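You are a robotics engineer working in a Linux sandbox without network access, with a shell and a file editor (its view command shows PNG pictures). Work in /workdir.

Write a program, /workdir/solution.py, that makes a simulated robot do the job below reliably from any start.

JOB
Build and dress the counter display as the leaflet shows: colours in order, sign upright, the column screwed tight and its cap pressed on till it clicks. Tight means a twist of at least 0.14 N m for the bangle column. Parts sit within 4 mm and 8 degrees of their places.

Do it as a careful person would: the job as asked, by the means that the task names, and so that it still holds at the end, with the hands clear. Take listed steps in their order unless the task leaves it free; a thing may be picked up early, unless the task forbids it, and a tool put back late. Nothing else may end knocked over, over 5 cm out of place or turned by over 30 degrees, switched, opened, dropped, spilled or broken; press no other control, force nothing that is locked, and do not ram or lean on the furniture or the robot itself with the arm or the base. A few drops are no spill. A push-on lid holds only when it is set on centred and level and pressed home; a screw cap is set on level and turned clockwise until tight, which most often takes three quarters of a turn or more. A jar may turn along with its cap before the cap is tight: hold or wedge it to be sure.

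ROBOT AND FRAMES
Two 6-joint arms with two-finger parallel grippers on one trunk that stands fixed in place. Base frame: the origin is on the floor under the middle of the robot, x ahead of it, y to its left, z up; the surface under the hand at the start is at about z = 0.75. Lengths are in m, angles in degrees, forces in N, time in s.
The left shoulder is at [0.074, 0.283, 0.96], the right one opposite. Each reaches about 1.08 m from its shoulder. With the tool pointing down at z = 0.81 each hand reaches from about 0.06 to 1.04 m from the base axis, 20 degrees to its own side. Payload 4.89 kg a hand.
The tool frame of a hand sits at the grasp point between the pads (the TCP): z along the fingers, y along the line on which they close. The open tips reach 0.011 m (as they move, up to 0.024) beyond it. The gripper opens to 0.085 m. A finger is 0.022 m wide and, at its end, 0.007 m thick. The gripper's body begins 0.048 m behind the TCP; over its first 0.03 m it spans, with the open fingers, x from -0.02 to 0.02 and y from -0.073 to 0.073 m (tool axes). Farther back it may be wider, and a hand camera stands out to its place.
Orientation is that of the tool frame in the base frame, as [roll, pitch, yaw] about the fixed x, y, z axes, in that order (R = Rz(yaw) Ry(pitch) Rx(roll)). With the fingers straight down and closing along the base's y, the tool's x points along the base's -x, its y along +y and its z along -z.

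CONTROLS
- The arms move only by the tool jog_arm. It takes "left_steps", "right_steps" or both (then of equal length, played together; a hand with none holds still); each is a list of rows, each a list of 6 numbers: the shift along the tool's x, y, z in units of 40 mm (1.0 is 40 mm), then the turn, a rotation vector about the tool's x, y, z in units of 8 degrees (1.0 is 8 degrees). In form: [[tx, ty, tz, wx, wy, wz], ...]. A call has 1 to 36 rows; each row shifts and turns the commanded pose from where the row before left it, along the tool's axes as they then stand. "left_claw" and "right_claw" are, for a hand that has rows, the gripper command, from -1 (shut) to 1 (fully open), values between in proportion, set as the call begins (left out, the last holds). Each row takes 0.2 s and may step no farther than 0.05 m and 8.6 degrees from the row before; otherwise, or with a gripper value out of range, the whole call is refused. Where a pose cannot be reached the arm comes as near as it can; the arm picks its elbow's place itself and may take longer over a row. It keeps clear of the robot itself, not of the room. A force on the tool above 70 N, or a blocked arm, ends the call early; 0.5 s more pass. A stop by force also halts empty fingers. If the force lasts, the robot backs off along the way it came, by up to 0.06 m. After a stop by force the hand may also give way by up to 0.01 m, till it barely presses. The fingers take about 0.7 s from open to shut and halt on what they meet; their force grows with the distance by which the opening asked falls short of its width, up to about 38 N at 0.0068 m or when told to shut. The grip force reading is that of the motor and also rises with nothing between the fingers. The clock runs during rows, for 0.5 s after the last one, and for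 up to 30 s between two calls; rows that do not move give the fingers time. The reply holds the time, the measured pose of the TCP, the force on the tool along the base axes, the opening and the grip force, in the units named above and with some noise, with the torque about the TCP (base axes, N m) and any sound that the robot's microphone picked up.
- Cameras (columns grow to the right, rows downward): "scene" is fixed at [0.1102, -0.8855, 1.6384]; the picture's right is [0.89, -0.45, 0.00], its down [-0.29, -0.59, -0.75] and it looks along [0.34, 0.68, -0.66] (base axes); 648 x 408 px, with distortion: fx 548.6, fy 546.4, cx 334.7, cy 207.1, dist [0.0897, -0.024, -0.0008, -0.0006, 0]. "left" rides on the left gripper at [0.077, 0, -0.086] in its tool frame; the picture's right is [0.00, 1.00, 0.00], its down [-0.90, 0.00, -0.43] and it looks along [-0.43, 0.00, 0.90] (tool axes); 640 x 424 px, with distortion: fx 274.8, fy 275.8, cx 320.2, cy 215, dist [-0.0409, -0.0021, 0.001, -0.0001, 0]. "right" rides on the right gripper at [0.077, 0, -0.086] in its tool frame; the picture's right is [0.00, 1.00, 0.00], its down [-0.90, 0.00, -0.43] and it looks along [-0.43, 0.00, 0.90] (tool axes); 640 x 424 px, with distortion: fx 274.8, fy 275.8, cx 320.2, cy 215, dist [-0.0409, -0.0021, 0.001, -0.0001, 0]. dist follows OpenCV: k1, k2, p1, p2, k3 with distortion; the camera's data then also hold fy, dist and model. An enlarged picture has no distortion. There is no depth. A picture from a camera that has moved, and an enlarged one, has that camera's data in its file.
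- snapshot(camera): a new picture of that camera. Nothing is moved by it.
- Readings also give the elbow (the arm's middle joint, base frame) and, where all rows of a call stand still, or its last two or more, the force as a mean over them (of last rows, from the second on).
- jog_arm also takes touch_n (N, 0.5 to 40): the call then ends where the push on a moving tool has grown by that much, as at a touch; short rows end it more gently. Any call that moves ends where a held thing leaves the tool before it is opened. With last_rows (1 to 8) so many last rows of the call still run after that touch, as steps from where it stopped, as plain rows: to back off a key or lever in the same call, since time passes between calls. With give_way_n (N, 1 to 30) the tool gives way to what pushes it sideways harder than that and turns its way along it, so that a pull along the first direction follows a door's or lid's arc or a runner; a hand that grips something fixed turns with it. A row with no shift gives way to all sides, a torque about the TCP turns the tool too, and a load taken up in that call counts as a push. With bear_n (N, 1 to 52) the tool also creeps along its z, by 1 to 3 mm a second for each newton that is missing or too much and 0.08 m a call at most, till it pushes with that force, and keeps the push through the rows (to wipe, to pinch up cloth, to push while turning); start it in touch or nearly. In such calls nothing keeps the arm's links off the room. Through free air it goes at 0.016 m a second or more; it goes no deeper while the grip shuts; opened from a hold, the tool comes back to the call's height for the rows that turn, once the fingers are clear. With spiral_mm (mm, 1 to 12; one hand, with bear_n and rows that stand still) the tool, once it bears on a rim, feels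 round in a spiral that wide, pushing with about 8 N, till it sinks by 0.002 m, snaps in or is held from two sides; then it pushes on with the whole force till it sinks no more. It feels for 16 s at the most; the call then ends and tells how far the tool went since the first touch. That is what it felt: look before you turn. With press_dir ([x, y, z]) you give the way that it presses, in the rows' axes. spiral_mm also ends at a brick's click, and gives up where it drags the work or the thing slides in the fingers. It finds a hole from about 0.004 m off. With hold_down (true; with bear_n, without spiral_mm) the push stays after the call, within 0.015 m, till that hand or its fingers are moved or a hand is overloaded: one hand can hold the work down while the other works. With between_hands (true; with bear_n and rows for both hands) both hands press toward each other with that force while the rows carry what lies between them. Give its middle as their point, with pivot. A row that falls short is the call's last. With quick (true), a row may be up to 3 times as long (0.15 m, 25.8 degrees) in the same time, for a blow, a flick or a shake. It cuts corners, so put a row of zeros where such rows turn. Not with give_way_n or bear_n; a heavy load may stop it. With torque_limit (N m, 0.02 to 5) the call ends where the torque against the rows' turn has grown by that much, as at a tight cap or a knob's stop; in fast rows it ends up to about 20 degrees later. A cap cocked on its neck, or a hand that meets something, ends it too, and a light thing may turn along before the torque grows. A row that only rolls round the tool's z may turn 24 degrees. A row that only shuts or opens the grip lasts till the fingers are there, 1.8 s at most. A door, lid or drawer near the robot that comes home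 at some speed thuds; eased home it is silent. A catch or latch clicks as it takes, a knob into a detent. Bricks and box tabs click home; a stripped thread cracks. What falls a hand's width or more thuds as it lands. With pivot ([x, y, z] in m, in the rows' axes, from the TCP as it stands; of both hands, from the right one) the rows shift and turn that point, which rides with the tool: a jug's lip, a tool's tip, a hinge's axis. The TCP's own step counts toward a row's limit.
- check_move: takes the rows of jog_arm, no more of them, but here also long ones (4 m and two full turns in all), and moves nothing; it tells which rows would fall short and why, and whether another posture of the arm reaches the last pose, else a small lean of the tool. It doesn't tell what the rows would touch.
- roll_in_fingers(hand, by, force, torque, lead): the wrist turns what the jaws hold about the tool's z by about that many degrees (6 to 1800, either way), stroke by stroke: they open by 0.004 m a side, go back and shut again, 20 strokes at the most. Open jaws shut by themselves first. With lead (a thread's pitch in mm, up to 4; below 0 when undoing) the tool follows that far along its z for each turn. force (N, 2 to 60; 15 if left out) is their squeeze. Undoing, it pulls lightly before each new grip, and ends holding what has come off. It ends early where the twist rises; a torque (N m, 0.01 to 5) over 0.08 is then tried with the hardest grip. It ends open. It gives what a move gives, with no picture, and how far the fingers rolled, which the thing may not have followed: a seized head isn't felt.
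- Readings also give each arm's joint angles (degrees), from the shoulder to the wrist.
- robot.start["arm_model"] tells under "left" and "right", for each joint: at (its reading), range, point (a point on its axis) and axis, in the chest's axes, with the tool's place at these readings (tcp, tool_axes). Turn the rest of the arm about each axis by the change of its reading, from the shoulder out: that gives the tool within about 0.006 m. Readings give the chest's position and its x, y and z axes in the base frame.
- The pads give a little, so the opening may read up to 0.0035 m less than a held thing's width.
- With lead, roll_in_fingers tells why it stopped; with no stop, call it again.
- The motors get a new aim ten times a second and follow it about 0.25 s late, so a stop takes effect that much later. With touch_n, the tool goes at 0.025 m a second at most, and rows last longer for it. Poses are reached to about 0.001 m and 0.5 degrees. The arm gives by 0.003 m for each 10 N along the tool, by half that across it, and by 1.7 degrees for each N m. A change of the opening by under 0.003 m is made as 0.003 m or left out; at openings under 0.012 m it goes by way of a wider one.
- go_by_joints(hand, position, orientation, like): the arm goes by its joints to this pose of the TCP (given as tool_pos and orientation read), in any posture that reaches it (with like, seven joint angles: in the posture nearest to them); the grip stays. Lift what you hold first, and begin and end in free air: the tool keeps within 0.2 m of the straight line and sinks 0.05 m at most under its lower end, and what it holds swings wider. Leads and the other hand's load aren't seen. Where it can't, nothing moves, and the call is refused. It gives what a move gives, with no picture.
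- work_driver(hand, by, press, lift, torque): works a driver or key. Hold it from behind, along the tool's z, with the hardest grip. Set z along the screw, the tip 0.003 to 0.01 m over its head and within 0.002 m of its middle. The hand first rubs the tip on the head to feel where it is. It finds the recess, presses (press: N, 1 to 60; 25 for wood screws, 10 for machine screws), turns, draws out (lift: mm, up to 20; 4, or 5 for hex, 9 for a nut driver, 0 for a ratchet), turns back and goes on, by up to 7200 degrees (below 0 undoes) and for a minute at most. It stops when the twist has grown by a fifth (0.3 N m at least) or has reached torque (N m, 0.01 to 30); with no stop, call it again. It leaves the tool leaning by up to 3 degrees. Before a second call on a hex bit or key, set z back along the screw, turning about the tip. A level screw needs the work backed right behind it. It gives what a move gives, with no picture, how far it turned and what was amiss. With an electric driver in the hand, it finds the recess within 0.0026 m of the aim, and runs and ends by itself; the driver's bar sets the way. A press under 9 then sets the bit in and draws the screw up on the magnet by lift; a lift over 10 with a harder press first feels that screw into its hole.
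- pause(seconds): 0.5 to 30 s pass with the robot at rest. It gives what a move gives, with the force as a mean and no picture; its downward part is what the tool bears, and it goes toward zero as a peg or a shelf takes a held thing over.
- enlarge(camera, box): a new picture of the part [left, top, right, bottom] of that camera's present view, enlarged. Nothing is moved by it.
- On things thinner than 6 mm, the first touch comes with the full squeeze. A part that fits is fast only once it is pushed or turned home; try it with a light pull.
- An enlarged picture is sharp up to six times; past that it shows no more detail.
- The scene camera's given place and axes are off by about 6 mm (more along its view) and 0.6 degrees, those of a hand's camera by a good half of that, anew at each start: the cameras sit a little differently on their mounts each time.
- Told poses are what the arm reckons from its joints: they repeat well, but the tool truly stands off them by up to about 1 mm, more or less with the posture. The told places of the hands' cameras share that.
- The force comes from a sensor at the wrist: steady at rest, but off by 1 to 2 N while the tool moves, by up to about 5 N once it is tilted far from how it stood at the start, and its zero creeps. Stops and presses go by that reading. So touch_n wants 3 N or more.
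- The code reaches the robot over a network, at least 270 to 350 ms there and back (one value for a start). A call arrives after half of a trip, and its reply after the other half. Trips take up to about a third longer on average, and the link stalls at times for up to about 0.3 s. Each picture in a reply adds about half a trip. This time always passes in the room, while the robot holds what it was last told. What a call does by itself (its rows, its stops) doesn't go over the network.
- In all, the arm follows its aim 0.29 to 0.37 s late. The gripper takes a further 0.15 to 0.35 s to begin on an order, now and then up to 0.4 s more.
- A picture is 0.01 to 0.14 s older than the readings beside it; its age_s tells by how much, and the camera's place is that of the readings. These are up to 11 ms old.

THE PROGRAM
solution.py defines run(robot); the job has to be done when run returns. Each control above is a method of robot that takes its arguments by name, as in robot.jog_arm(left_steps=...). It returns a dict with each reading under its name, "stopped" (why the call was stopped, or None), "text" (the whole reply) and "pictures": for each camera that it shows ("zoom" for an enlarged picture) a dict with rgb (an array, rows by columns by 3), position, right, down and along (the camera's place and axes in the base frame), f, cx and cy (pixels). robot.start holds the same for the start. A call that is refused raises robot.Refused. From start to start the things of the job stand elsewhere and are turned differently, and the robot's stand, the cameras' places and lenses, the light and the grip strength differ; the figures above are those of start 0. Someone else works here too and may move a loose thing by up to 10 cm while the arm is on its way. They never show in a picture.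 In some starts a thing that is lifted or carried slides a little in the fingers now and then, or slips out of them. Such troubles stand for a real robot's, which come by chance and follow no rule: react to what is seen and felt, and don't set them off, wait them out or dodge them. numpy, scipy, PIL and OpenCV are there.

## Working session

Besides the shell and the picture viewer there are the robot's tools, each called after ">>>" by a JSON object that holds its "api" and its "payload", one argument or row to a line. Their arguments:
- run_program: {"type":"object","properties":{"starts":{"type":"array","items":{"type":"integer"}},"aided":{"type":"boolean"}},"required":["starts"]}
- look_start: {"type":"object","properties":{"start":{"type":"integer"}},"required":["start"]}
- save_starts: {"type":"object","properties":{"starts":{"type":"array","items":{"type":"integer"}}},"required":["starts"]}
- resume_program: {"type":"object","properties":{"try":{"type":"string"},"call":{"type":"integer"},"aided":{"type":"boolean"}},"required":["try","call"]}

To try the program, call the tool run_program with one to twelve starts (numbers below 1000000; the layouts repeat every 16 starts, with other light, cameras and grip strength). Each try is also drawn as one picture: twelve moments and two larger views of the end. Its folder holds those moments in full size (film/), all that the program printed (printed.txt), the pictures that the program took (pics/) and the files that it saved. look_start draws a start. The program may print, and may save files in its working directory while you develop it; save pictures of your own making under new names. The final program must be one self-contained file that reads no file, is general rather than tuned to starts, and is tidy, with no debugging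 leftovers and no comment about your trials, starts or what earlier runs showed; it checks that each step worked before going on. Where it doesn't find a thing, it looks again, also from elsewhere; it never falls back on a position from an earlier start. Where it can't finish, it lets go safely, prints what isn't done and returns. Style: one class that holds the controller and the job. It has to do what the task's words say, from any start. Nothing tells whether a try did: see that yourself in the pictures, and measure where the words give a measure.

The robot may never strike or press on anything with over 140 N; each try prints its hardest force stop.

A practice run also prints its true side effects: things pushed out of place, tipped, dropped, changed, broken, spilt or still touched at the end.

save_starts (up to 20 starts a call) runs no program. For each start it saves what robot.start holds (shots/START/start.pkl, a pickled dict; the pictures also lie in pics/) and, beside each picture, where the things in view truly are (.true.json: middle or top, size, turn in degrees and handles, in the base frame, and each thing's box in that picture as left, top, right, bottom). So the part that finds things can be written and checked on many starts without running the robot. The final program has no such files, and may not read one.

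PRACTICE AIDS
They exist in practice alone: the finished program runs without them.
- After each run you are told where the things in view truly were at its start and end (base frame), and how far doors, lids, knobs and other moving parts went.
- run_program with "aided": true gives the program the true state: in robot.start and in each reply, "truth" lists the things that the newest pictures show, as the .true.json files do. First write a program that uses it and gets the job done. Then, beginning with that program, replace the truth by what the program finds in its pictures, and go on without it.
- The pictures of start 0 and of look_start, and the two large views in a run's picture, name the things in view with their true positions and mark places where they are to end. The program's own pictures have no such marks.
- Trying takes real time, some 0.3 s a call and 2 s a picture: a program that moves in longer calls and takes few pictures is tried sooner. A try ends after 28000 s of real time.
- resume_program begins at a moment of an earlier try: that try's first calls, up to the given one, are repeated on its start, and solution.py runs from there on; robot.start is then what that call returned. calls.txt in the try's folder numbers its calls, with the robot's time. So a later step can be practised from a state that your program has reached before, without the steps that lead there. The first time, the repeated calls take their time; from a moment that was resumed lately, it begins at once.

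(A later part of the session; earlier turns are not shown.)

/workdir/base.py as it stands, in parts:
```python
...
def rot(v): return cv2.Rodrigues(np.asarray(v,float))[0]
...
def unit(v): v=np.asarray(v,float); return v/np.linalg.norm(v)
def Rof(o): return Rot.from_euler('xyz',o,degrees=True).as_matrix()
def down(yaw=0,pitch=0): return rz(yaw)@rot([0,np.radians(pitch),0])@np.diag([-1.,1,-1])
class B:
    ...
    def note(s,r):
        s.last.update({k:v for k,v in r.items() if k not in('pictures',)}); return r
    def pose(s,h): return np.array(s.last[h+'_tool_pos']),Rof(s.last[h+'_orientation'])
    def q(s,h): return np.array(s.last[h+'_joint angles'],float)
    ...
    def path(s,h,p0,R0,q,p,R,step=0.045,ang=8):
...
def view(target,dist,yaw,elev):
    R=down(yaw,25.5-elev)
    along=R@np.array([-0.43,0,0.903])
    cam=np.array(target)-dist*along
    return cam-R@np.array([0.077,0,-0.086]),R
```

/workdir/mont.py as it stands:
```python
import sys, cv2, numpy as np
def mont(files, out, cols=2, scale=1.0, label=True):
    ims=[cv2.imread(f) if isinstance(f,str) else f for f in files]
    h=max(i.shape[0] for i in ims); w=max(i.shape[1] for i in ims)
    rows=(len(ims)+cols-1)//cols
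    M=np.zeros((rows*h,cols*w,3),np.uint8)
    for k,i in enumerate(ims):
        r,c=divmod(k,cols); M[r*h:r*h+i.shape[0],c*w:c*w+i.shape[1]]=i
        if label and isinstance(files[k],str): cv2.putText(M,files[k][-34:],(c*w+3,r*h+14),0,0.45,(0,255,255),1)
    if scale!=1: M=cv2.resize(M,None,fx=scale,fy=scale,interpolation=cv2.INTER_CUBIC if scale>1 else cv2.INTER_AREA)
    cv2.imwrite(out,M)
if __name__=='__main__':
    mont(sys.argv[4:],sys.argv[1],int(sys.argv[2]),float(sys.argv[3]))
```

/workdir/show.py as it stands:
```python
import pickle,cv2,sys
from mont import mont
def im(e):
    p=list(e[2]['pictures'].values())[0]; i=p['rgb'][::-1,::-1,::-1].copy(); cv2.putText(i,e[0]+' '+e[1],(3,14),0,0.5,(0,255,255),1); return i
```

View /workdir/v/a.png

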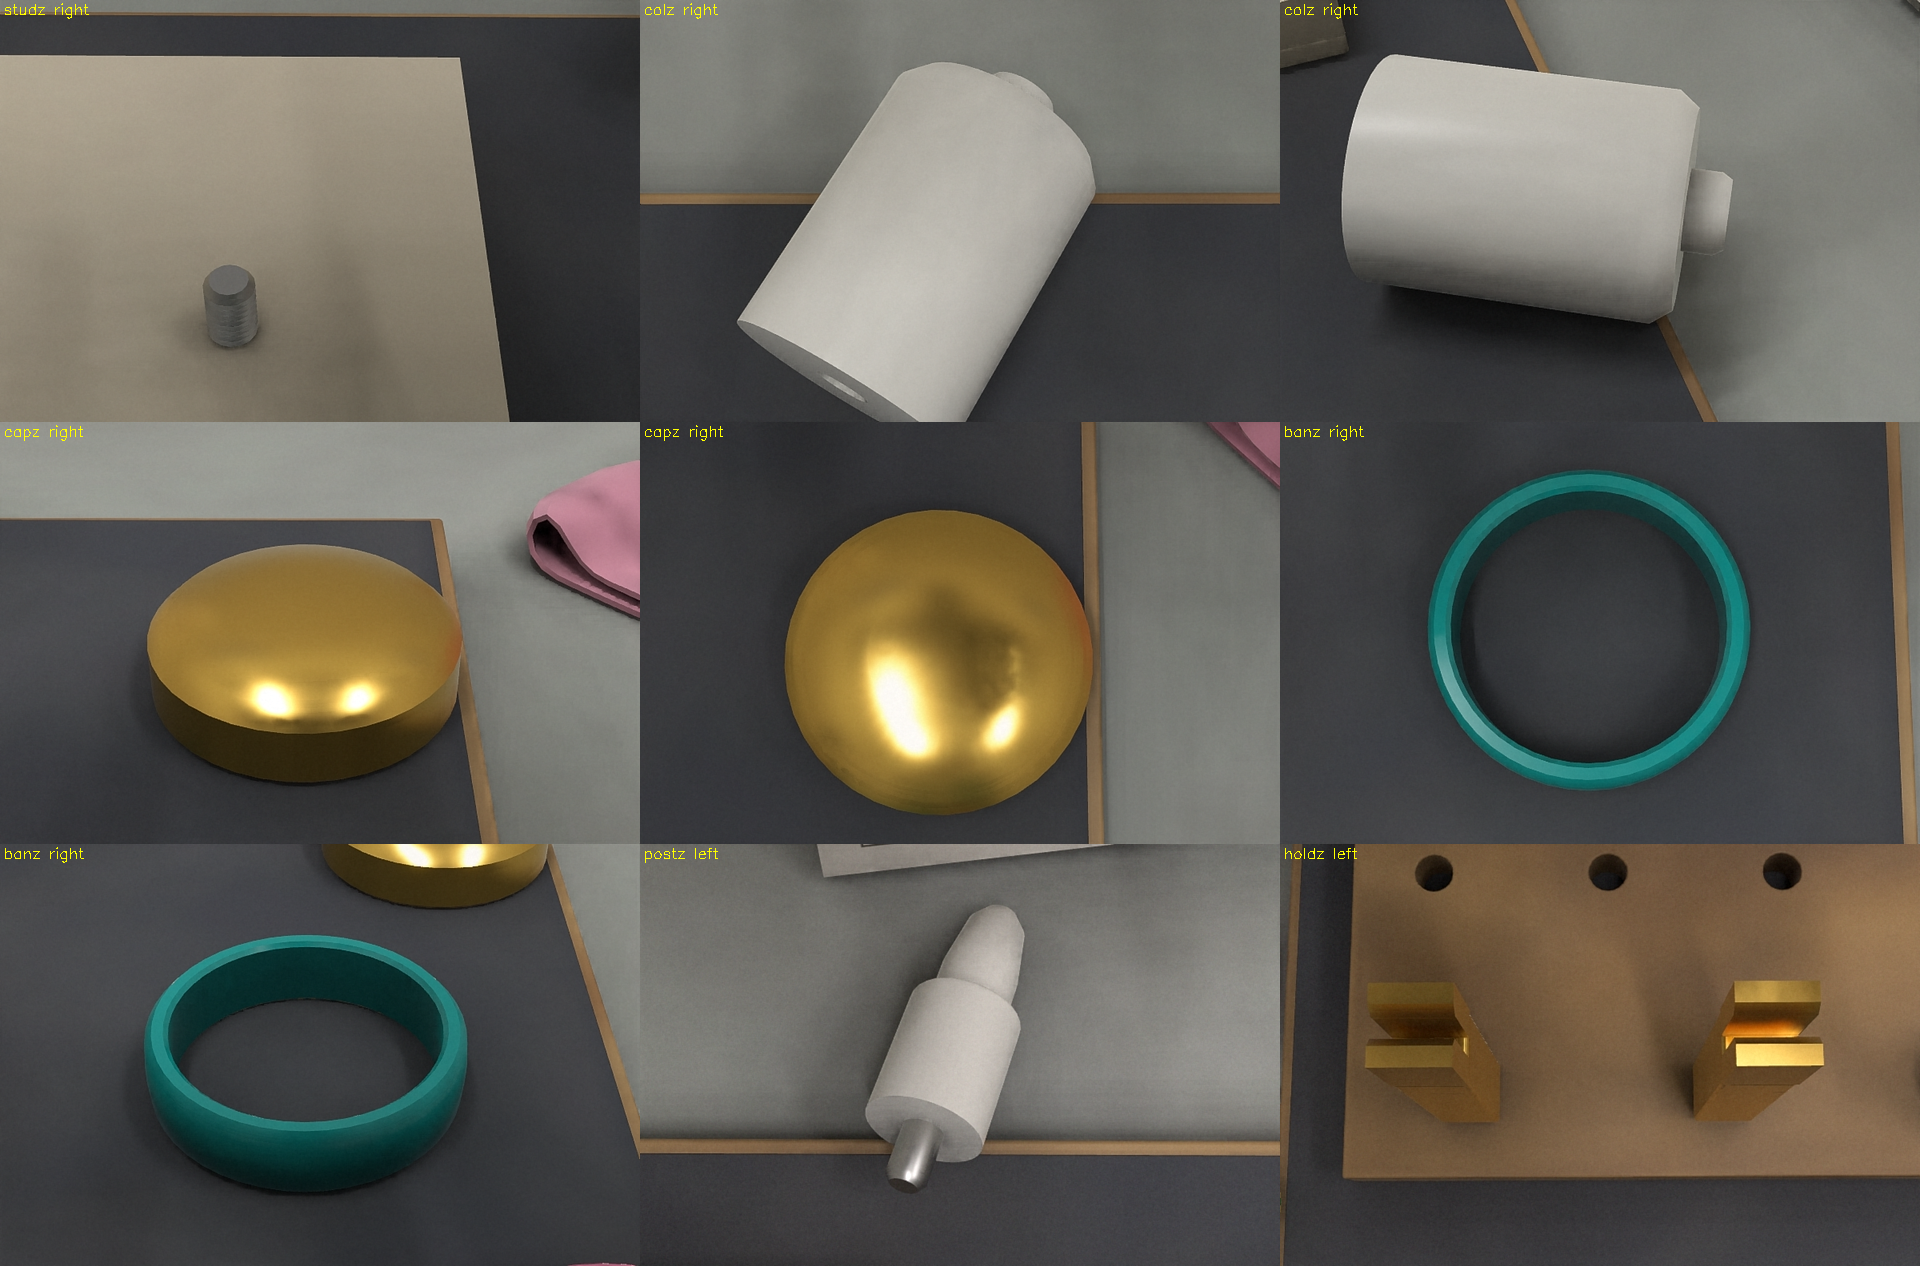

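View /workdir/v/b.png

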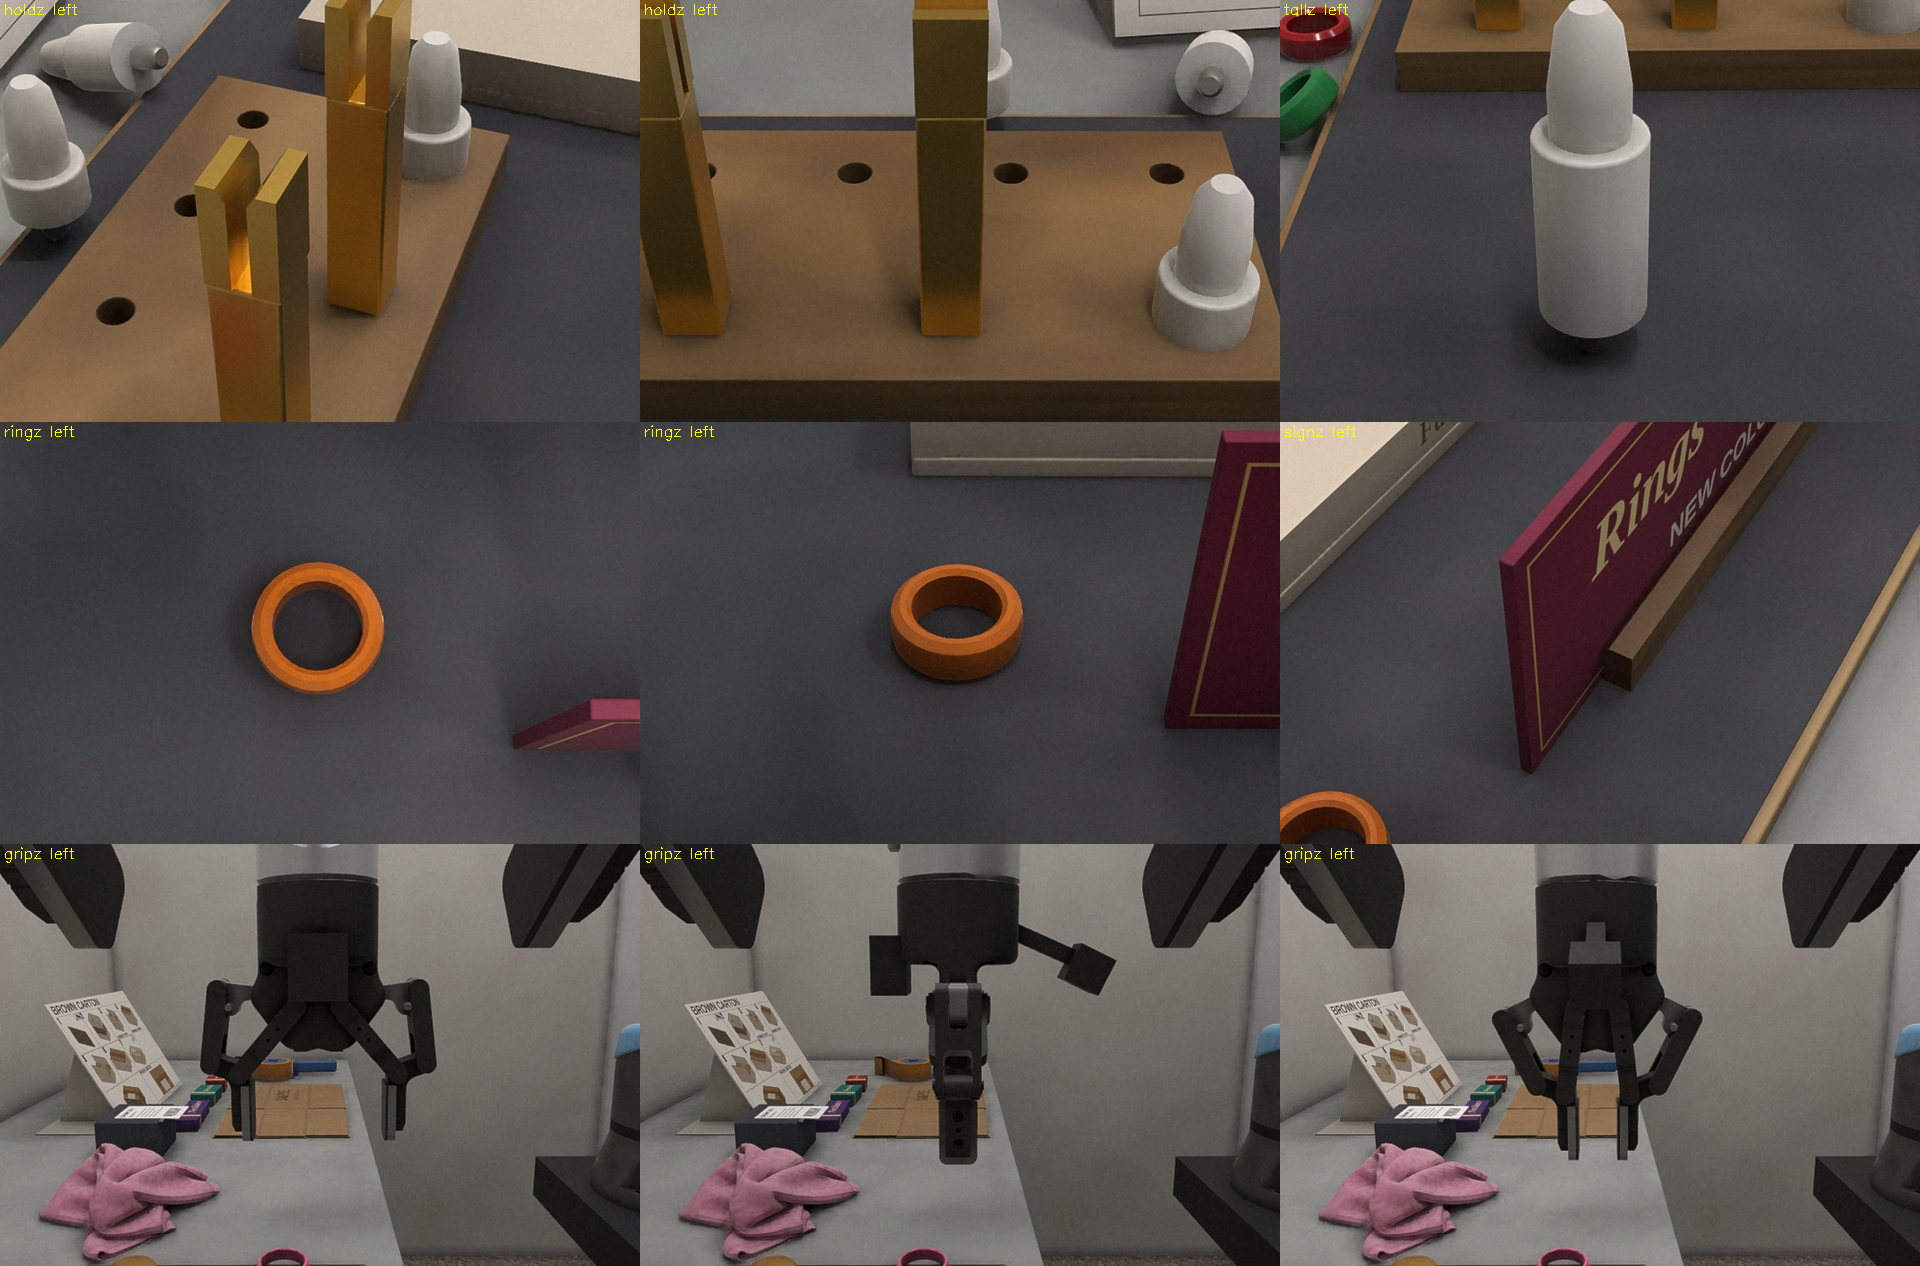

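```bash
cd /workdir; python3 - <<'E'
from show import *
import numpy as np
from base import *
L=pickle.load(open('runs/006_start0/log.pkl','rb'))
seen={}
for e in L:
    for t in e[2].get('truth',[]):
        seen.setdefault(t['name'],t)
for k,t in seen.items(): print(t)
print(L[0][2].keys())
for tag,h,r,last in L:
    if not tag.endswith('z'):
        p=r['pictures'][h]; P=np.array(last[h+'_tool_pos']); R=Rof(last[h+'_orientation'])
        C=np.c_[p['right'],p['down'],p['along']]
        print(tag,h,(R.T@(p['position']-P)*1000).round(2),(R.T@C)[:,2].round(4),(R.T@C)[:,0].round(4))
E
```

```text
{'name': 'short ring post', 'centre': [0.754, 0.304, 0.788], 'size': [0.023, 0.023, 0.052], 'yaw': 121.0, 'tilt': 0, 'foot_top_z': [0.762, 0.814]}
{'name': 'resin ring', 'centre': [0.695, 0.439, 0.755], 'size': [0.026, 0.025, 0.01], 'yaw': 180.0, 'tilt': 0, 'foot_top_z': [0.75, 0.76]}
{'name': 'medium ring post', 'centre': [0.784, 0.223, 0.766], 'size': [0.023, 0.023, 0.066], 'yaw': 24.0, 'tilt': 112, 'foot_top_z': [0.741, 0.792]}
{'name': 'tall ring post', 'centre': [0.527, 0.34, 0.802], 'size': [0.023, 0.023, 0.08], 'yaw': -154.0, 'tilt': 0, 'foot_top_z': [0.762, 0.842]}
{'name': 'sign holder', 'centre': [0.66, 0.37, 0.812], 'size': [0.014, 0.014, 0.096], 'yaw': -90.0, 'tilt': 0, 'foot_top_z': [0.764, 0.86]}
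{'name': 'display sign', 'centre': [0.495, 0.05, 0.794], 'size': [0.2, 0.003, 0.065], 'yaw': -90.0, 'tilt': 0, 'foot_top_z': [0.762, 0.827]}
{'name': 'small resin bangle', 'centre': [0.62, -0.26, 0.769], 'size': [0.057, 0.057, 0.014], 'yaw': -90.0, 'tilt': 0, 'foot_top_z': [0.762, 0.776]}
{'name': 'bangle column', 'centre': [0.748, -0.178, 0.784], 'size': [0.045, 0.045, 0.068], 'yaw': -118.0, 'tilt': 90, 'foot_top_z': [0.762, 0.807]}
dict_keys(['stopped', 'text', 'taken', 'truth', 'pictures'])
cal1 right [ 77.61   0.55 -86.31] [-4.314e-01 -5.000e-04  9.022e-01] [2.e-04 1.e+00 7.e-04]
cal2 right [ 76.43   0.76 -86.33] [-0.4315 -0.0018  0.9021] [-1.e-04  1.e+00  2.e-03]
cal3 right [ 77.8   -0.44 -85.82] [-0.4307  0.0023  0.9026] [ 5.0e-04  1.0e+00 -2.3e-03]
cal4 right [ 7.583e+01 -4.000e-02 -8.613e+01] [-0.4291 -0.0016  0.9032] [-5.000e-04  9.999e-01  1.600e-03]
cal5 right [ 77.71   0.65 -86.18] [-0.4325  0.      0.9016] [1.e-04 1.e+00 1.e-04]
stud right [ 77.38   0.55 -86.43] [-4.320e-01  6.000e-04  9.019e-01] [ 7.e-04  1.e+00 -3.e-04]
col right [ 77.73   0.68 -86.25] [-4.314e-01  9.000e-04  9.022e-01] [ 2.e-04  1.e+00 -9.e-04]
col right [ 76.46   0.98 -85.95] [-4.307e-01 -7.000e-04  9.024e-01] [0.0014 1.     0.0015]
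cap right [ 77.28   0.49 -86.46] [-4.318e-01  3.000e-04  9.020e-01] [ 0.e+00  1.e+00 -3.e-04]
cap right [ 77.39   0.44 -86.12] [-4.311e-01  6.000e-04  9.022e-01] [-2.e-04  1.e+00 -8.e-04]
ban right [ 77.5    0.59 -85.84] [-4.321e-01  1.000e-04  9.018e-01] [ 1.e-04  1.e+00 -0.e+00]
ban right [ 77.66   0.56 -86.62] [-4.326e-01 -8.000e-04  9.016e-01] [-3.e-04  1.e+00  7.e-04]
cal0 left [ 7.670e+01  4.000e-02 -8.575e+01] [-4.319e-01  4.000e-04  9.019e-01] [-1.e-04  1.e+00 -5.e-04]
cal1 left [ 76.71  -0.15 -85.78] [-0.4314  0.0011  0.9021] [ 4.e-04  1.e+00 -9.e-04]
cal2 left [ 76.83   0.29 -85.78] [-0.4302 -0.0019  0.9027] [-6.0e-04  1.0e+00  1.9e-03]
cal3 left [ 76.97  -0.44 -85.52] [-0.4306  0.0025  0.9026] [ 6.0e-04  1.0e+00 -2.4e-03]
cal4 left [ 7.688e+01 -5.000e-02 -8.591e+01] [-0.4287  0.0011  0.9034] [-5.000e-04  9.999e-01 -1.500e-03]
cal5 left [ 7.664e+01  5.000e-02 -8.577e+01] [-4.321e-01 -1.000e-04  9.018e-01] [5.e-04 1.e+00 4.e-04]
post left [ 7.679e+01  8.000e-02 -8.570e+01] [-4.321e-01 -1.000e-04  9.018e-01] [-7.e-04  1.e+00 -3.e-04]
hold left [ 7.679e+01  8.000e-02 -8.582e+01] [-4.315e-01 -5.000e-04  9.021e-01] [-1.e-04  1.e+00  6.e-04]
hold left [ 77.12  -0.15 -85.95] [-0.4299  0.0012  0.9029] [-3.0e-04  1.0e+00 -1.4e-03]
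hold left [ 7.717e+01  2.000e-02 -8.560e+01] [-4.320e-01  4.000e-04  9.019e-01] [ 4.e-04  1.e+00 -4.e-04]
tall left [ 77.12  -0.18 -85.71] [-0.4323  0.0011  0.9017] [ 5.e-04  1.e+00 -1.e-03]
ring left [ 76.75  -0.12 -85.91] [-4.311e-01  7.000e-04  9.023e-01] [ 8.e-04  1.e+00 -4.e-04]
ring left [ 76.86   0.33 -85.8 ] [-4.311e-01 -6.000e-04  9.024e-01] [-3.e-04  1.e+00  5.e-04]
sign left [ 7.705e+01 -7.000e-02 -8.559e+01] [-0.4316  0.0014  0.9021] [ 5.0e-04  1.0e+00 -1.5e-03]
grip left [ 77.17  -0.1  -85.97] [-4.292e-01  3.000e-04  9.031e-01] [-0.0017  1.     -0.0011]
grip left [ 77.17  -0.   -85.97] [-4.292e-01  3.000e-04  9.031e-01] [-0.0018  1.     -0.0011]
grip left [ 77.23  -0.   -86.05] [-4.292e-01  2.000e-04  9.031e-01] [-0.0017  1.     -0.001 ]
self right [ 77.4   -0.56 -86.4 ] [-0.43    0.0011  0.9029] [-3.0e-04  1.0e+00 -1.4e-03]
```

```bash
cd /workdir; cat > cal0.py <<'E'
from show import *
import numpy as np
from base import *
from scipy.optimize import least_squares
L=pickle.load(open('runs/006_start0/log.pkl','rb'))
def proj(p,X,C=None,pos=None):
    C=np.c_[p['right'],p['down'],p['along']] if C is None else C
    Y=(np.atleast_2d(X)-(p['position'] if pos is None else pos))@C; x,y=Y[:,0]/Y[:,2],Y[:,1]/Y[:,2]
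    if 'dist' in p:
        k1,k2,p1,p2,k3=p['dist']; r=x*x+y*y; g=1+k1*r+k2*r*r
        x,y=x*g+2*p1*x*y+p2*(r+2*x*x),y*g+p1*(r+2*y*y)+2*p2*x*y
    return np.c_[p['f']*x+p['cx'],p.get('fy',p['f'])*y+p['cy']]
def holes(p):
    g=p['rgb'].astype(np.float32).mean(2)
    bg=cv2.morphologyEx(g,cv2.MORPH_CLOSE,np.ones((25,25)))
    d=1-g/bg
    n,l,st,c=cv2.connectedComponentsWithStats(((d>0.4)&(bg>120)).astype(np.uint8))
    out=[]
    for i in range(1,n):
        if 20<st[i,4]<300:
            m=cv2.dilate((l==i).astype(np.uint8),np.ones((5,5)))>0
            w=np.clip((d-0.1)/0.5,0,1)*m; yy,xx=np.nonzero(m); ww=w[m]
            out.append([xx@ww/ww.sum(),yy@ww/ww.sum(),ww.sum()])
    return np.array(out)
X0=np.array([[0.607,0.05+y,0.782] for y in(0.115,0.075,0.035,-0.005,-0.045)]+[[0.69,0.05+y,0.782] for y in(0.11,-0.04)])
def solve(h,mode):
    obs=[]
    for tag,hh,r,last in L:
        if tag.startswith('cal') and hh==h:
            p=r['pictures'][h]; H=holes(p); u=proj(p,X0); D=np.linalg.norm(u[:,None]-H[None,:,:2],axis=2)
            ok=D.min(1)<15; uv=H[D.argmin(1),:2]
            if mode=='cam': C=np.c_[p['right'],p['down'],p['along']]; pos=p['position']
            else:
                R=Rof(last[h+'_orientation']); pos=last[h+'_tool_pos']+R@[0.077,0,-0.0859]; C=R@np.c_[[0,1,0],[-0.9022,0,-0.4313],[-0.4313,0,0.9022]]
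            obs.append((p,C,pos,ok,uv))
    def f(x):
        X=np.c_[x[7:].reshape(-1,2),np.full(7,x[6])]
        return np.concatenate([(proj(p,X,C@rot(x[:3]),pos+C@x[3:6])-uv)[ok].ravel() for p,C,pos,ok,uv in obs])
    s=least_squares(f,np.r_[np.zeros(6),0.782,X0[:,:2].ravel()],loss='soft_l1',f_scale=0.3,x_scale=1e-3)
    return s,obs
if __name__=='__main__':
  for h in('right','left'):
    for mode in('cam','tool'):
        s,obs=solve(h,mode); x=s.x
        print(h,mode,[o[3].sum() for o in obs],'rms',s.fun.std().round(3),np.degrees(x[:3]).round(2),(x[3:6]*1000).round(2),x[6].round(4)); print(((x[7:].reshape(-1,2)-[0.645,0.05])*1000).round(1).tolist())
E
python3 cal0.py
```

```text
right cam [np.int64(6), np.int64(7), np.int64(6), np.int64(6), np.int64(5)] rms 0.074 [ 0.15  0.21 -0.3 ] [-2.63  1.28  5.48] 0.782
[[-40.5, 125.3], [-40.2, 81.2], [-40.0, 37.4], [-39.8, -6.6], [-39.6, -50.4], [44.4, 115.6], [45.0, -40.1]]
right tool [np.int64(6), np.int64(7), np.int64(6), np.int64(6), np.int64(5)] rms 0.165 [ 0.12  0.23 -0.16] [-2.8   1.14  3.94] 0.7826
[[-40.2, 125.1], [-40.2, 80.9], [-40.1, 36.9], [-40.0, -7.2], [-39.9, -51.2], [44.8, 115.1], [45.1, -41.0]]
left cam [np.int64(7), np.int64(7), np.int64(7), np.int64(7), np.int64(7), np.int64(6)] rms 0.121 [-0.51  0.37 -0.17] [-2.1  -2.96  3.03] 0.7814
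[[-41.0, 124.8], [-40.9, 80.9], [-40.7, 36.9], [-40.5, -7.0], [-40.4, -51.0], [44.0, 115.3], [44.6, -40.8]]
left tool [np.int64(7), np.int64(7), np.int64(7), np.int64(7), np.int64(7), np.int64(6)] rms 0.102 [-0.34  0.46 -0.02] [-2.51 -2.34  3.4 ] 0.7816
[[-41.1, 124.8], [-41.1, 80.9], [-41.0, 36.9], [-40.9, -7.0], [-40.8, -50.9], [43.8, 115.1], [44.0, -40.8]]
```

```bash
cd /workdir; cat > meas.py <<'E'
from cal0 import *
CAL={h:solve(h,'cam')[0].x for h in('left','right')}
def cam(e):
    p=dict(list(e[2]['pictures'].values())[0]); x=CAL[e[1]]; C=np.c_[p['right'],p['down'],p['along']]
    p['C']=C@rot(x[:3]); p['pos']=p['position']+C@x[3:6]; return p
def P(p,X): return proj(p,X,p['C'],p['pos'])
def ray(p,u,v): return p['C']@[(u-p['cx'])/p['f'],(v-p['cy'])/p['f'],1]
def onz(p,u,v,z): d=ray(p,u,v); return p['pos']+d*(z-p['pos'][2])/d[2]
def tri(items):
    A=np.zeros((3,3)); b=np.zeros(3)
    for p,u,v in items:
        d=unit(ray(p,u,v)); M=np.eye(3)-np.outer(d,d); A+=M; b+=M@p['pos']
    return np.linalg.solve(A,b)
ZS=[e for e in L if e[0].endswith('z')]
def px(k,U,V):
    """montage coordinates (3 columns, rotated 180) to picture k"""
    return cam(ZS[k]),639-(U-640*(k%3)),421-(V-422*((k%9)//3))
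E
python3 - <<'E'
from meas import *
np.set_printoptions(precision=4,suppress=True)
B0=np.array([0.645,0.05,0])
p,u,v=px(0,231,347); print('stud foot front',onz(p,u,v,0.782)-B0)
print('stud l r',onz(*px(0,204,300),0.790)-B0,onz(*px(0,256,300),0.790)-B0)
for z in(0.792,0.794,0.796): print('stud top',onz(*px(0,229,280),z)-B0)
print('base corner',onz(*px(0,460,57),0.782)-B0)
print('mat corner',onz(*px(3,441,519),0.762)-B0)
for U,V in((1433,872),(1608,872),(1782,871),(1344,1177),(1414,872),(1452,872)): print('rack',onz(*px(8,U,V),0.776)-B0)
for U,V in((1367,982),(1453,982),(1366,1047),(1453,1047),(1366,1066),(1368,1002)): print('hold top',onz(*px(8,U,V),0.86)-B0)
for U,V in((1221,132),(640,380)): print('rack',onz(*px(10,U,V),0.776)-B0)
print('sign stand',onz(*px(14,1631,689),0.762)-B0,onz(*px(14,1610,678),0.762)-B0,onz(*px(14,1633,660),0.772)-B0, onz(*px(14,1633,660),0.770)-B0)
print('slot',[ (z,onz(*px(10,951,119),z)-B0) for z in(0.838,0.84,0.842)])
for t in L[-1][2]['truth']+L[-2][2]['truth']+L[-3][2]['truth']:
    if t['name'] in('column cap','display base','display work board'): print(t)
for e in L:
    for t in e[3].get('truth',[]):
        if t['name'] in('column cap','display base','display work board'): print(t)
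E
```

```text
stud foot front [ 0.0019 -0.1072  0.782 ]
stud l r [ 0.0048 -0.1033  0.79  ] [ 0.0049 -0.1112  0.79  ]
stud top [ 0.0072 -0.107   0.792 ]
stud top [ 0.0054 -0.1073  0.794 ]
stud top [ 0.0037 -0.1075  0.796 ]
base corner [ 0.0762 -0.1491  0.782 ]
mat corner [ 0.1189 -0.3683  0.762 ]
rack [0.0696 0.3306 0.776 ]
rack [0.0695 0.2874 0.776 ]
rack [0.0697 0.2445 0.776 ]
rack [-0.0053  0.3495  0.776 ]
rack [0.0696 0.3353 0.776 ]
rack [0.0696 0.3259 0.776 ]
hold top [0.0212 0.3273 0.86  ]
hold top [0.0211 0.3132 0.86  ]
hold top [0.0104 0.3271 0.86  ]
hold top [0.0104 0.313  0.86  ]
hold top [0.0073 0.3269 0.86  ]
hold top [0.0178 0.327  0.86  ]
rack [0.0886 0.1828 0.776 ]
rack [-0.0067  0.3289  0.776 ]
sign stand [-0.1594  0.0697  0.762 ] [-0.1537  0.0693  0.762 ] [-0.1594  0.0692  0.772 ] [-0.1587  0.0678  0.77  ]
slot [(0.838, array([0.0058, 0.2602, 0.838 ])), (0.84, array([0.003 , 0.2601, 0.84  ])), (0.842, array([0.0001, 0.2601, 0.842 ]))]
```

```bash
cd /workdir
cat base.py > solution.py; cat >> solution.py <<'E'
def run(robot):
    b=B(robot)
    S=[t for t in robot.start['truth'] if t['name']=='sign holder']
    B0=np.array([S[0]['centre'][0]-0.015,min(t['centre'][1] for t in S)-0.26,0.782])
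    print(B0)
    def go(h,p,R):
        p=np.array(p)
        for k in range(12):
            if b.path(h,*b.pose(h),b.q(h),p,R)[0] is not None: return b.go(h,p,R)
            p[:2]+=0.015*unit(np.array([0.06,0.42 if h=='left' else -0.42])-p[:2])
        print('unreach',h,p)
    def shot(h,tag):
        b.note(robot.jog_arm(**{h+'_steps':[[0]*6]*2})); b.log.append((tag,h,robot.snapshot(camera=h),dict(b.last)))
    b.go('left',[0.35,0.42,1.1],down())
    for h,sg in(('right',-1),('left',1)):
        for x,y,yaw,pitch in[(-0.2,0.36,0,8),(0.03,0.36,0,8),(0.03,0.12,0,8),(-0.2,0.12,0,8)]:
            R=down(yaw,pitch)
            if go(h,B0+[x,sg*y,0.29]-R@[0.077,0,-0.086],R): shot(h,'sur')
        for d,yaw,el in[(0.3,0,45),(0.25,-75,15),(0.27,-140,25),(0.25,75,30),(0.19,0,15)]:
            if go(h,*view(B0+[0,0.03,0],d,yaw*sg,el)): shot(h,'cal')
        if h=='left':
            for d in([0.0003,0,0],[0.0003,0,0],[0.0003,0,0],[0,0.0005,0],[0,0,0.0005],[0,0,0],[-0.001,0,0],[0,0,0]):
                p,R=b.pose(h); r=b.note(robot.jog_arm(left_steps=[[float(x) for x in R.T@d/0.04]+[0,0,0]]+[[0]*6]*2)); print(d,((b.pose(h)[0]-p)*1000).round(1),r['left_orientation'])
        b.go(h,[0.35,0.42*sg,1.1],down())
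    pickle.dump((B0,robot.start,b.log),open('log.pkl','wb'))
E
```

```text
(no output)
```

>>> {"api": "run_program", "payload": {
  "starts": [0,1,2,3],
  "aided": true
}}

```text
start 0: the program ran to its end; ended at 106 s after 65 calls; force stops 0; side effects: none; picture: runs/007_start0/film.png
truly, at the start (base frame, m): short ring post middle [0.754, 0.304, 0.788], turned 121.0 degrees; resin ring middle [0.695, 0.439, 0.755], turned 180.0 degrees; medium ring post middle [0.784, 0.223, 0.766], turned 24.0 degrees; resin ring middle [0.517, 0.189, 0.767], turned -147.0 degrees; tall ring post middle [0.527, 0.34, 0.802], turned -154.0 degrees; resin ring middle [0.634, 0.43, 0.761], turned 22.0 degrees; medium ring post middle [0.758, 0.106, 0.795], turned -136.0 degrees; resin ring middle [0.414, 0.202, 0.755], turned -85.0 degrees; short ring post middle [0.66, 0.251, 0.79], turned -90.0 degrees; resin ring middle [0.778, 0.412, 0.755], turned -86.0 degrees; sign holder middle [0.66, 0.37, 0.812], turned -90.0 degrees; sign holder middle [0.66, 0.31, 0.812], turned -90.0 degrees; display sign middle [0.495, 0.05, 0.794], turned -90.0 degrees; small resin bangle middle [0.62, -0.26, 0.769], turned -90.0 degrees; small resin bangle middle [0.461, -0.165, 0.769], turned -129.0 degrees; small resin bangle middle [0.54, -0.302, 0.769], turned 76.0 degrees
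truly, at the end (base frame, m): short ring post middle [0.754, 0.304, 0.788], turned 121.0 degrees; medium ring post middle [0.784, 0.223, 0.766], turned 24.0 degrees; resin ring middle [0.517, 0.189, 0.767], turned -147.0 degrees; medium ring post middle [0.758, 0.106, 0.795], turned -136.0 degrees; short ring post middle [0.66, 0.251, 0.79], turned -90.0 degrees; resin ring middle [0.778, 0.412, 0.755], turned -86.0 degrees; sign holder middle [0.66, 0.31, 0.812], turned -90.0 degrees; display sign middle [0.495, 0.05, 0.794], turned -90.0 degrees; small resin bangle middle [0.62, -0.26, 0.769], turned -90.0 degrees; small resin bangle middle [0.461, -0.165, 0.769], turned -129.0 degrees; small resin bangle middle [0.54, -0.302, 0.769], turned 76.0 degrees; small resin bangle middle [0.62, -0.165, 0.769], turned -90.0 degrees; bangle column middle [0.748, -0.178, 0.784], turned -118.0 degrees; column cap middle [0.704, -0.29, 0.77], turned -177.0 degrees
[0.645 0.05  0.782]
[0.0003, 0, 0] [ 0.   0.  -0.1] [179.9, -10.6, 179.9]
[0.0003, 0, 0] [0. 0. 0.] [179.9, -10.6, 179.9]
[0.0003, 0, 0] [ 0.9 -0.2 -0.1] [179.9, -10.6, 179.9]
[0, 0.0005, 0] [-0.4  1.2  0. ] [179.9, -10.6, 179.9]
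[0, 0, 0.0005] [0.  0.  1.2] [179.9, -10.6, 179.9]
[0, 0, 0] [0. 0. 0.] [179.9, -10.6, 179.9]
[-0.001, 0, 0] [-0.5 -0.8  0. ] [179.9, -10.6, 179.9]
[0, 0, 0] [0. 0. 0.] [179.9, -10.6, 179.9]

start 1: the program ran to its end; ended at 108 s after 65 calls; force stops 0; side effects: none; picture: runs/007_start1/film.png
truly, at the start (base frame, m): short ring post middle [0.565, 0.237, 0.79], turned -90.0 degrees; resin ring middle [0.461, 0.249, 0.767], turned 97.0 degrees; medium ring post middle [0.662, 0.243, 0.783], turned -33.0 degrees; resin ring middle [0.31, 0.294, 0.767], turned -97.0 degrees; tall ring post middle [0.401, 0.299, 0.802], turned 77.0 degrees; resin ring middle [0.281, 0.205, 0.755], turned 6.0 degrees; medium ring post middle [0.614, 0.139, 0.795], turned 172.0 degrees; resin ring middle [0.342, 0.129, 0.767], turned -161.0 degrees; short ring post middle [0.609, 0.084, 0.788], turned -131.0 degrees; resin ring middle [0.435, 0.171, 0.767], turned -141.0 degrees; sign holder middle [0.51, 0.27, 0.812], turned -90.0 degrees; sign holder middle [0.51, 0.21, 0.812], turned -90.0 degrees; display sign middle [0.345, -0.05, 0.794], turned -90.0 degrees; small resin bangle middle [0.47, -0.36, 0.769], turned -90.0 degrees; small resin bangle middle [0.287, -0.209, 0.766], turned -84.0 degrees; small resin bangle middle [0.322, -0.328, 0.769], turned 116.0 degrees
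truly, at the end (base frame, m): short ring post middle [0.565, 0.237, 0.79], turned -90.0 degrees; resin ring middle [0.461, 0.249, 0.767], turned 97.0 degrees; medium ring post middle [0.662, 0.243, 0.783], turned -33.0 degrees; medium ring post middle [0.614, 0.139, 0.795], turned 172.0 degrees; resin ring middle [0.342, 0.129, 0.767], turned -161.0 degrees; short ring post middle [0.609, 0.084, 0.788], turned -131.0 degrees; resin ring middle [0.435, 0.171, 0.767], turned -141.0 degrees; sign holder middle [0.51, 0.27, 0.812], turned -90.0 degrees; sign holder middle [0.51, 0.21, 0.812], turned -90.0 degrees; display sign middle [0.345, -0.05, 0.794], turned -90.0 degrees; small resin bangle middle [0.47, -0.36, 0.769], turned -90.0 degrees; small resin bangle middle [0.287, -0.209, 0.766], turned -84.0 degrees; small resin bangle middle [0.322, -0.328, 0.769], turned 116.0 degrees; small resin bangle middle [0.281, -0.058, 0.765], turned 94.0 degrees; bangle column middle [0.597, -0.27, 0.784], turned 43.0 degrees; column cap middle [0.428, -0.275, 0.77], turned -24.0 degrees
[ 0.495 -0.05   0.782]
[0.0003, 0, 0] [0. 0. 0.] [179.9, -10.5, -179.7]
[0.0003, 0, 0] [ 0.   0.  -0.1] [179.9, -10.5, -179.7]
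[0.0003, 0, 0] [1.1 0.  0.3] [179.9, -10.5, -179.7]
[0, 0.0005, 0] [ 0.  -0.1  0.1] [179.9, -10.5, -179.7]
[0, 0, 0.0005] [-0.1  0.1  0.6] [179.9, -10.5, -179.7]
[0, 0, 0] [0. 0. 0.] [179.9, -10.5, -179.7]
[-0.001, 0, 0] [-1.2  0.4  0.1] [179.9, -10.5, -179.7]
[0, 0, 0] [0. 0. 0.] [179.9, -10.5, -179.7]

start 2: the program ran to its end; ended at 110 s after 65 calls; force stops 0; side effects: none; picture: runs/007_start2/film.png
truly, at the start (base frame, m): short ring post middle [0.515, 0.294, 0.79], turned -75.0 degrees; resin ring middle [0.527, 0.413, 0.767], turned -71.0 degrees; medium ring post middle [0.556, 0.277, 0.795], turned -70.0 degrees; resin ring middle [0.32, 0.251, 0.767], turned 142.0 degrees; tall ring post middle [0.378, 0.242, 0.802], turned -167.0 degrees; resin ring middle [0.239, 0.298, 0.763], turned 60.0 degrees; medium ring post middle [0.6, 0.302, 0.783], turned 150.0 degrees; resin ring middle [0.251, 0.127, 0.767], turned 131.0 degrees; short ring post middle [0.55, 0.163, 0.788], turned -84.0 degrees; resin ring middle [0.267, 0.196, 0.767], turned 141.0 degrees; sign holder middle [0.46, 0.37, 0.812], turned -90.0 degrees; sign holder middle [0.46, 0.31, 0.812], turned -90.0 degrees; display sign middle [0.295, 0.05, 0.794], turned -90.0 degrees; small resin bangle middle [0.314, -0.186, 0.769], turned -89.0 degrees; small resin bangle middle [0.238, -0.159, 0.767], turned -93.0 degrees; small resin bangle middle [0.263, -0.27, 0.769], turned -11.0 degrees
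truly, at the end (base frame, m): short ring post middle [0.515, 0.294, 0.79], turned -75.0 degrees; medium ring post middle [0.556, 0.277, 0.795], turned -70.0 degrees; resin ring middle [0.32, 0.251, 0.767], turned 142.0 degrees; tall ring post middle [0.378, 0.242, 0.802], turned -167.0 degrees; resin ring middle [0.239, 0.298, 0.763], turned 60.0 degrees; medium ring post middle [0.6, 0.302, 0.783], turned 150.0 degrees; short ring post middle [0.55, 0.163, 0.788], turned -84.0 degrees; resin ring middle [0.267, 0.196, 0.767], turned 141.0 degrees; sign holder middle [0.46, 0.37, 0.812], turned -90.0 degrees; sign holder middle [0.46, 0.31, 0.812], turned -90.0 degrees; display sign middle [0.295, 0.05, 0.794], turned -90.0 degrees; small resin bangle middle [0.314, -0.186, 0.769], turned -89.0 degrees; small resin bangle middle [0.238, -0.159, 0.767], turned -93.0 degrees; small resin bangle middle [0.263, -0.27, 0.769], turned -11.0 degrees; small resin bangle middle [0.512, -0.271, 0.769], turned 162.0 degrees; bangle column middle [0.552, -0.192, 0.784], turned -65.0 degrees
[0.445 0.05  0.782]
[0.0003, 0, 0] [0. 0. 0.] [-180.0, -10.5, 179.8]
[0.0003, 0, 0] [0. 0. 0.] [-180.0, -10.5, 179.8]
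[0.0003, 0, 0] [ 0.8 -0.4  0.2] [-180.0, -10.5, 179.8]
[0, 0.0005, 0] [0.6 1.  0. ] [-180.0, -10.5, 179.8]
[0, 0, 0.0005] [0. 0. 0.] [-180.0, -10.5, 179.8]
[0, 0, 0] [0. 0. 0.] [-180.0, -10.5, 179.8]
[-0.001, 0, 0] [-1.   0.3 -0.1] [-180.0, -10.5, 179.8]
[0, 0, 0] [-0.1  0.   0. ] [-180.0, -10.5, 179.8]

start 3: the program ran to its end; ended at 113 s after 65 calls; force stops 0; side effects: none; picture: runs/007_start3/film.png
truly, at the start (base frame, m): short ring post middle [0.661, 0.045, 0.788], turned 10.0 degrees; resin ring middle [0.339, -0.008, 0.763], turned 27.0 degrees; medium ring post middle [0.678, 0.285, 0.783], turned 169.0 degrees; resin ring middle [0.333, 0.271, 0.763], turned -94.0 degrees; tall ring post middle [0.635, 0.399, 0.763], turned 0.0 degrees; resin ring middle [0.337, 0.21, 0.762], turned 121.0 degrees; medium ring post middle [0.648, 0.234, 0.795], turned -13.0 degrees; resin ring middle [0.506, 0.389, 0.755], turned 5.0 degrees; short ring post middle [0.645, 0.152, 0.788], turned -3.0 degrees; resin ring middle [0.402, 0.359, 0.767], turned 69.0 degrees; sign holder middle [0.56, 0.32, 0.812], turned -90.0 degrees; sign holder middle [0.56, 0.26, 0.812], turned -90.0 degrees; display sign middle [0.395, 0.0, 0.794], turned -90.0 degrees; small resin bangle middle [0.34, -0.166, 0.767], turned 115.0 degrees; small resin bangle middle [0.369, -0.336, 0.769], turned 136.0 degrees; small resin bangle middle [0.486, -0.34, 0.769], turned -135.0 degrees
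truly, at the end (base frame, m): short ring post middle [0.661, 0.045, 0.788], turned 10.0 degrees; resin ring middle [0.339, -0.008, 0.763], turned 27.0 degrees; medium ring post middle [0.678, 0.285, 0.783], turned 169.0 degrees; medium ring post middle [0.648, 0.234, 0.795], turned -13.0 degrees; short ring post middle [0.645, 0.152, 0.788], turned -3.0 degrees; sign holder middle [0.56, 0.26, 0.812], turned -90.0 degrees; display sign middle [0.395, 0.0, 0.794], turned -90.0 degrees; small resin bangle middle [0.34, -0.166, 0.767], turned 115.0 degrees; small resin bangle middle [0.369, -0.336, 0.769], turned 136.0 degrees; small resin bangle middle [0.486, -0.34, 0.769], turned -135.0 degrees; small resin bangle middle [0.479, -0.219, 0.769], turned -113.0 degrees; bangle column middle [0.637, -0.218, 0.785], turned -53.0 degrees; column cap middle [0.615, -0.31, 0.77], turned -90.0 degrees
[0.545 0.    0.782]
[0.0003, 0, 0] [0. 0. 0.] [-179.8, -10.2, -179.9]
[0.0003, 0, 0] [ 0.9 -0.2  0.2] [-179.8, -10.2, -179.9]
[0.0003, 0, 0] [0.4 0.9 0. ] [-179.8, -10.1, -179.9]
[0, 0.0005, 0] [ 0.   0.  -0.1] [-179.8, -10.2, -179.9]
[0, 0, 0.0005] [0.  0.1 1.1] [-179.8, -10.1, -179.9]
[0, 0, 0] [ 0.  -0.1 -0.1] [-179.8, -10.2, -179.9]
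[-0.001, 0, 0] [-1.   0.4  0.1] [-179.8, -10.2, -179.9]
[0, 0, 0] [ 0.   0.  -0.1] [-179.8, -10.2, -179.9]
```

```bash
cd /workdir
python3 - <<'E'
s=open('/workdir/solution.py').read()
a=s.index("        if h=='left':\n            for d in"); b=s.index("        b.go(h,[0.35,0.42*sg")
s=s[:a]+s[b:]
s=s.replace("    print(B0)\n","").replace("    pickle.dump(","    robot.enlarge(camera='left',box=[0,0,40,30])\n    pickle.dump(")
open('/workdir/solution.py','w').write(s)
E
```

```text
(no output)
```

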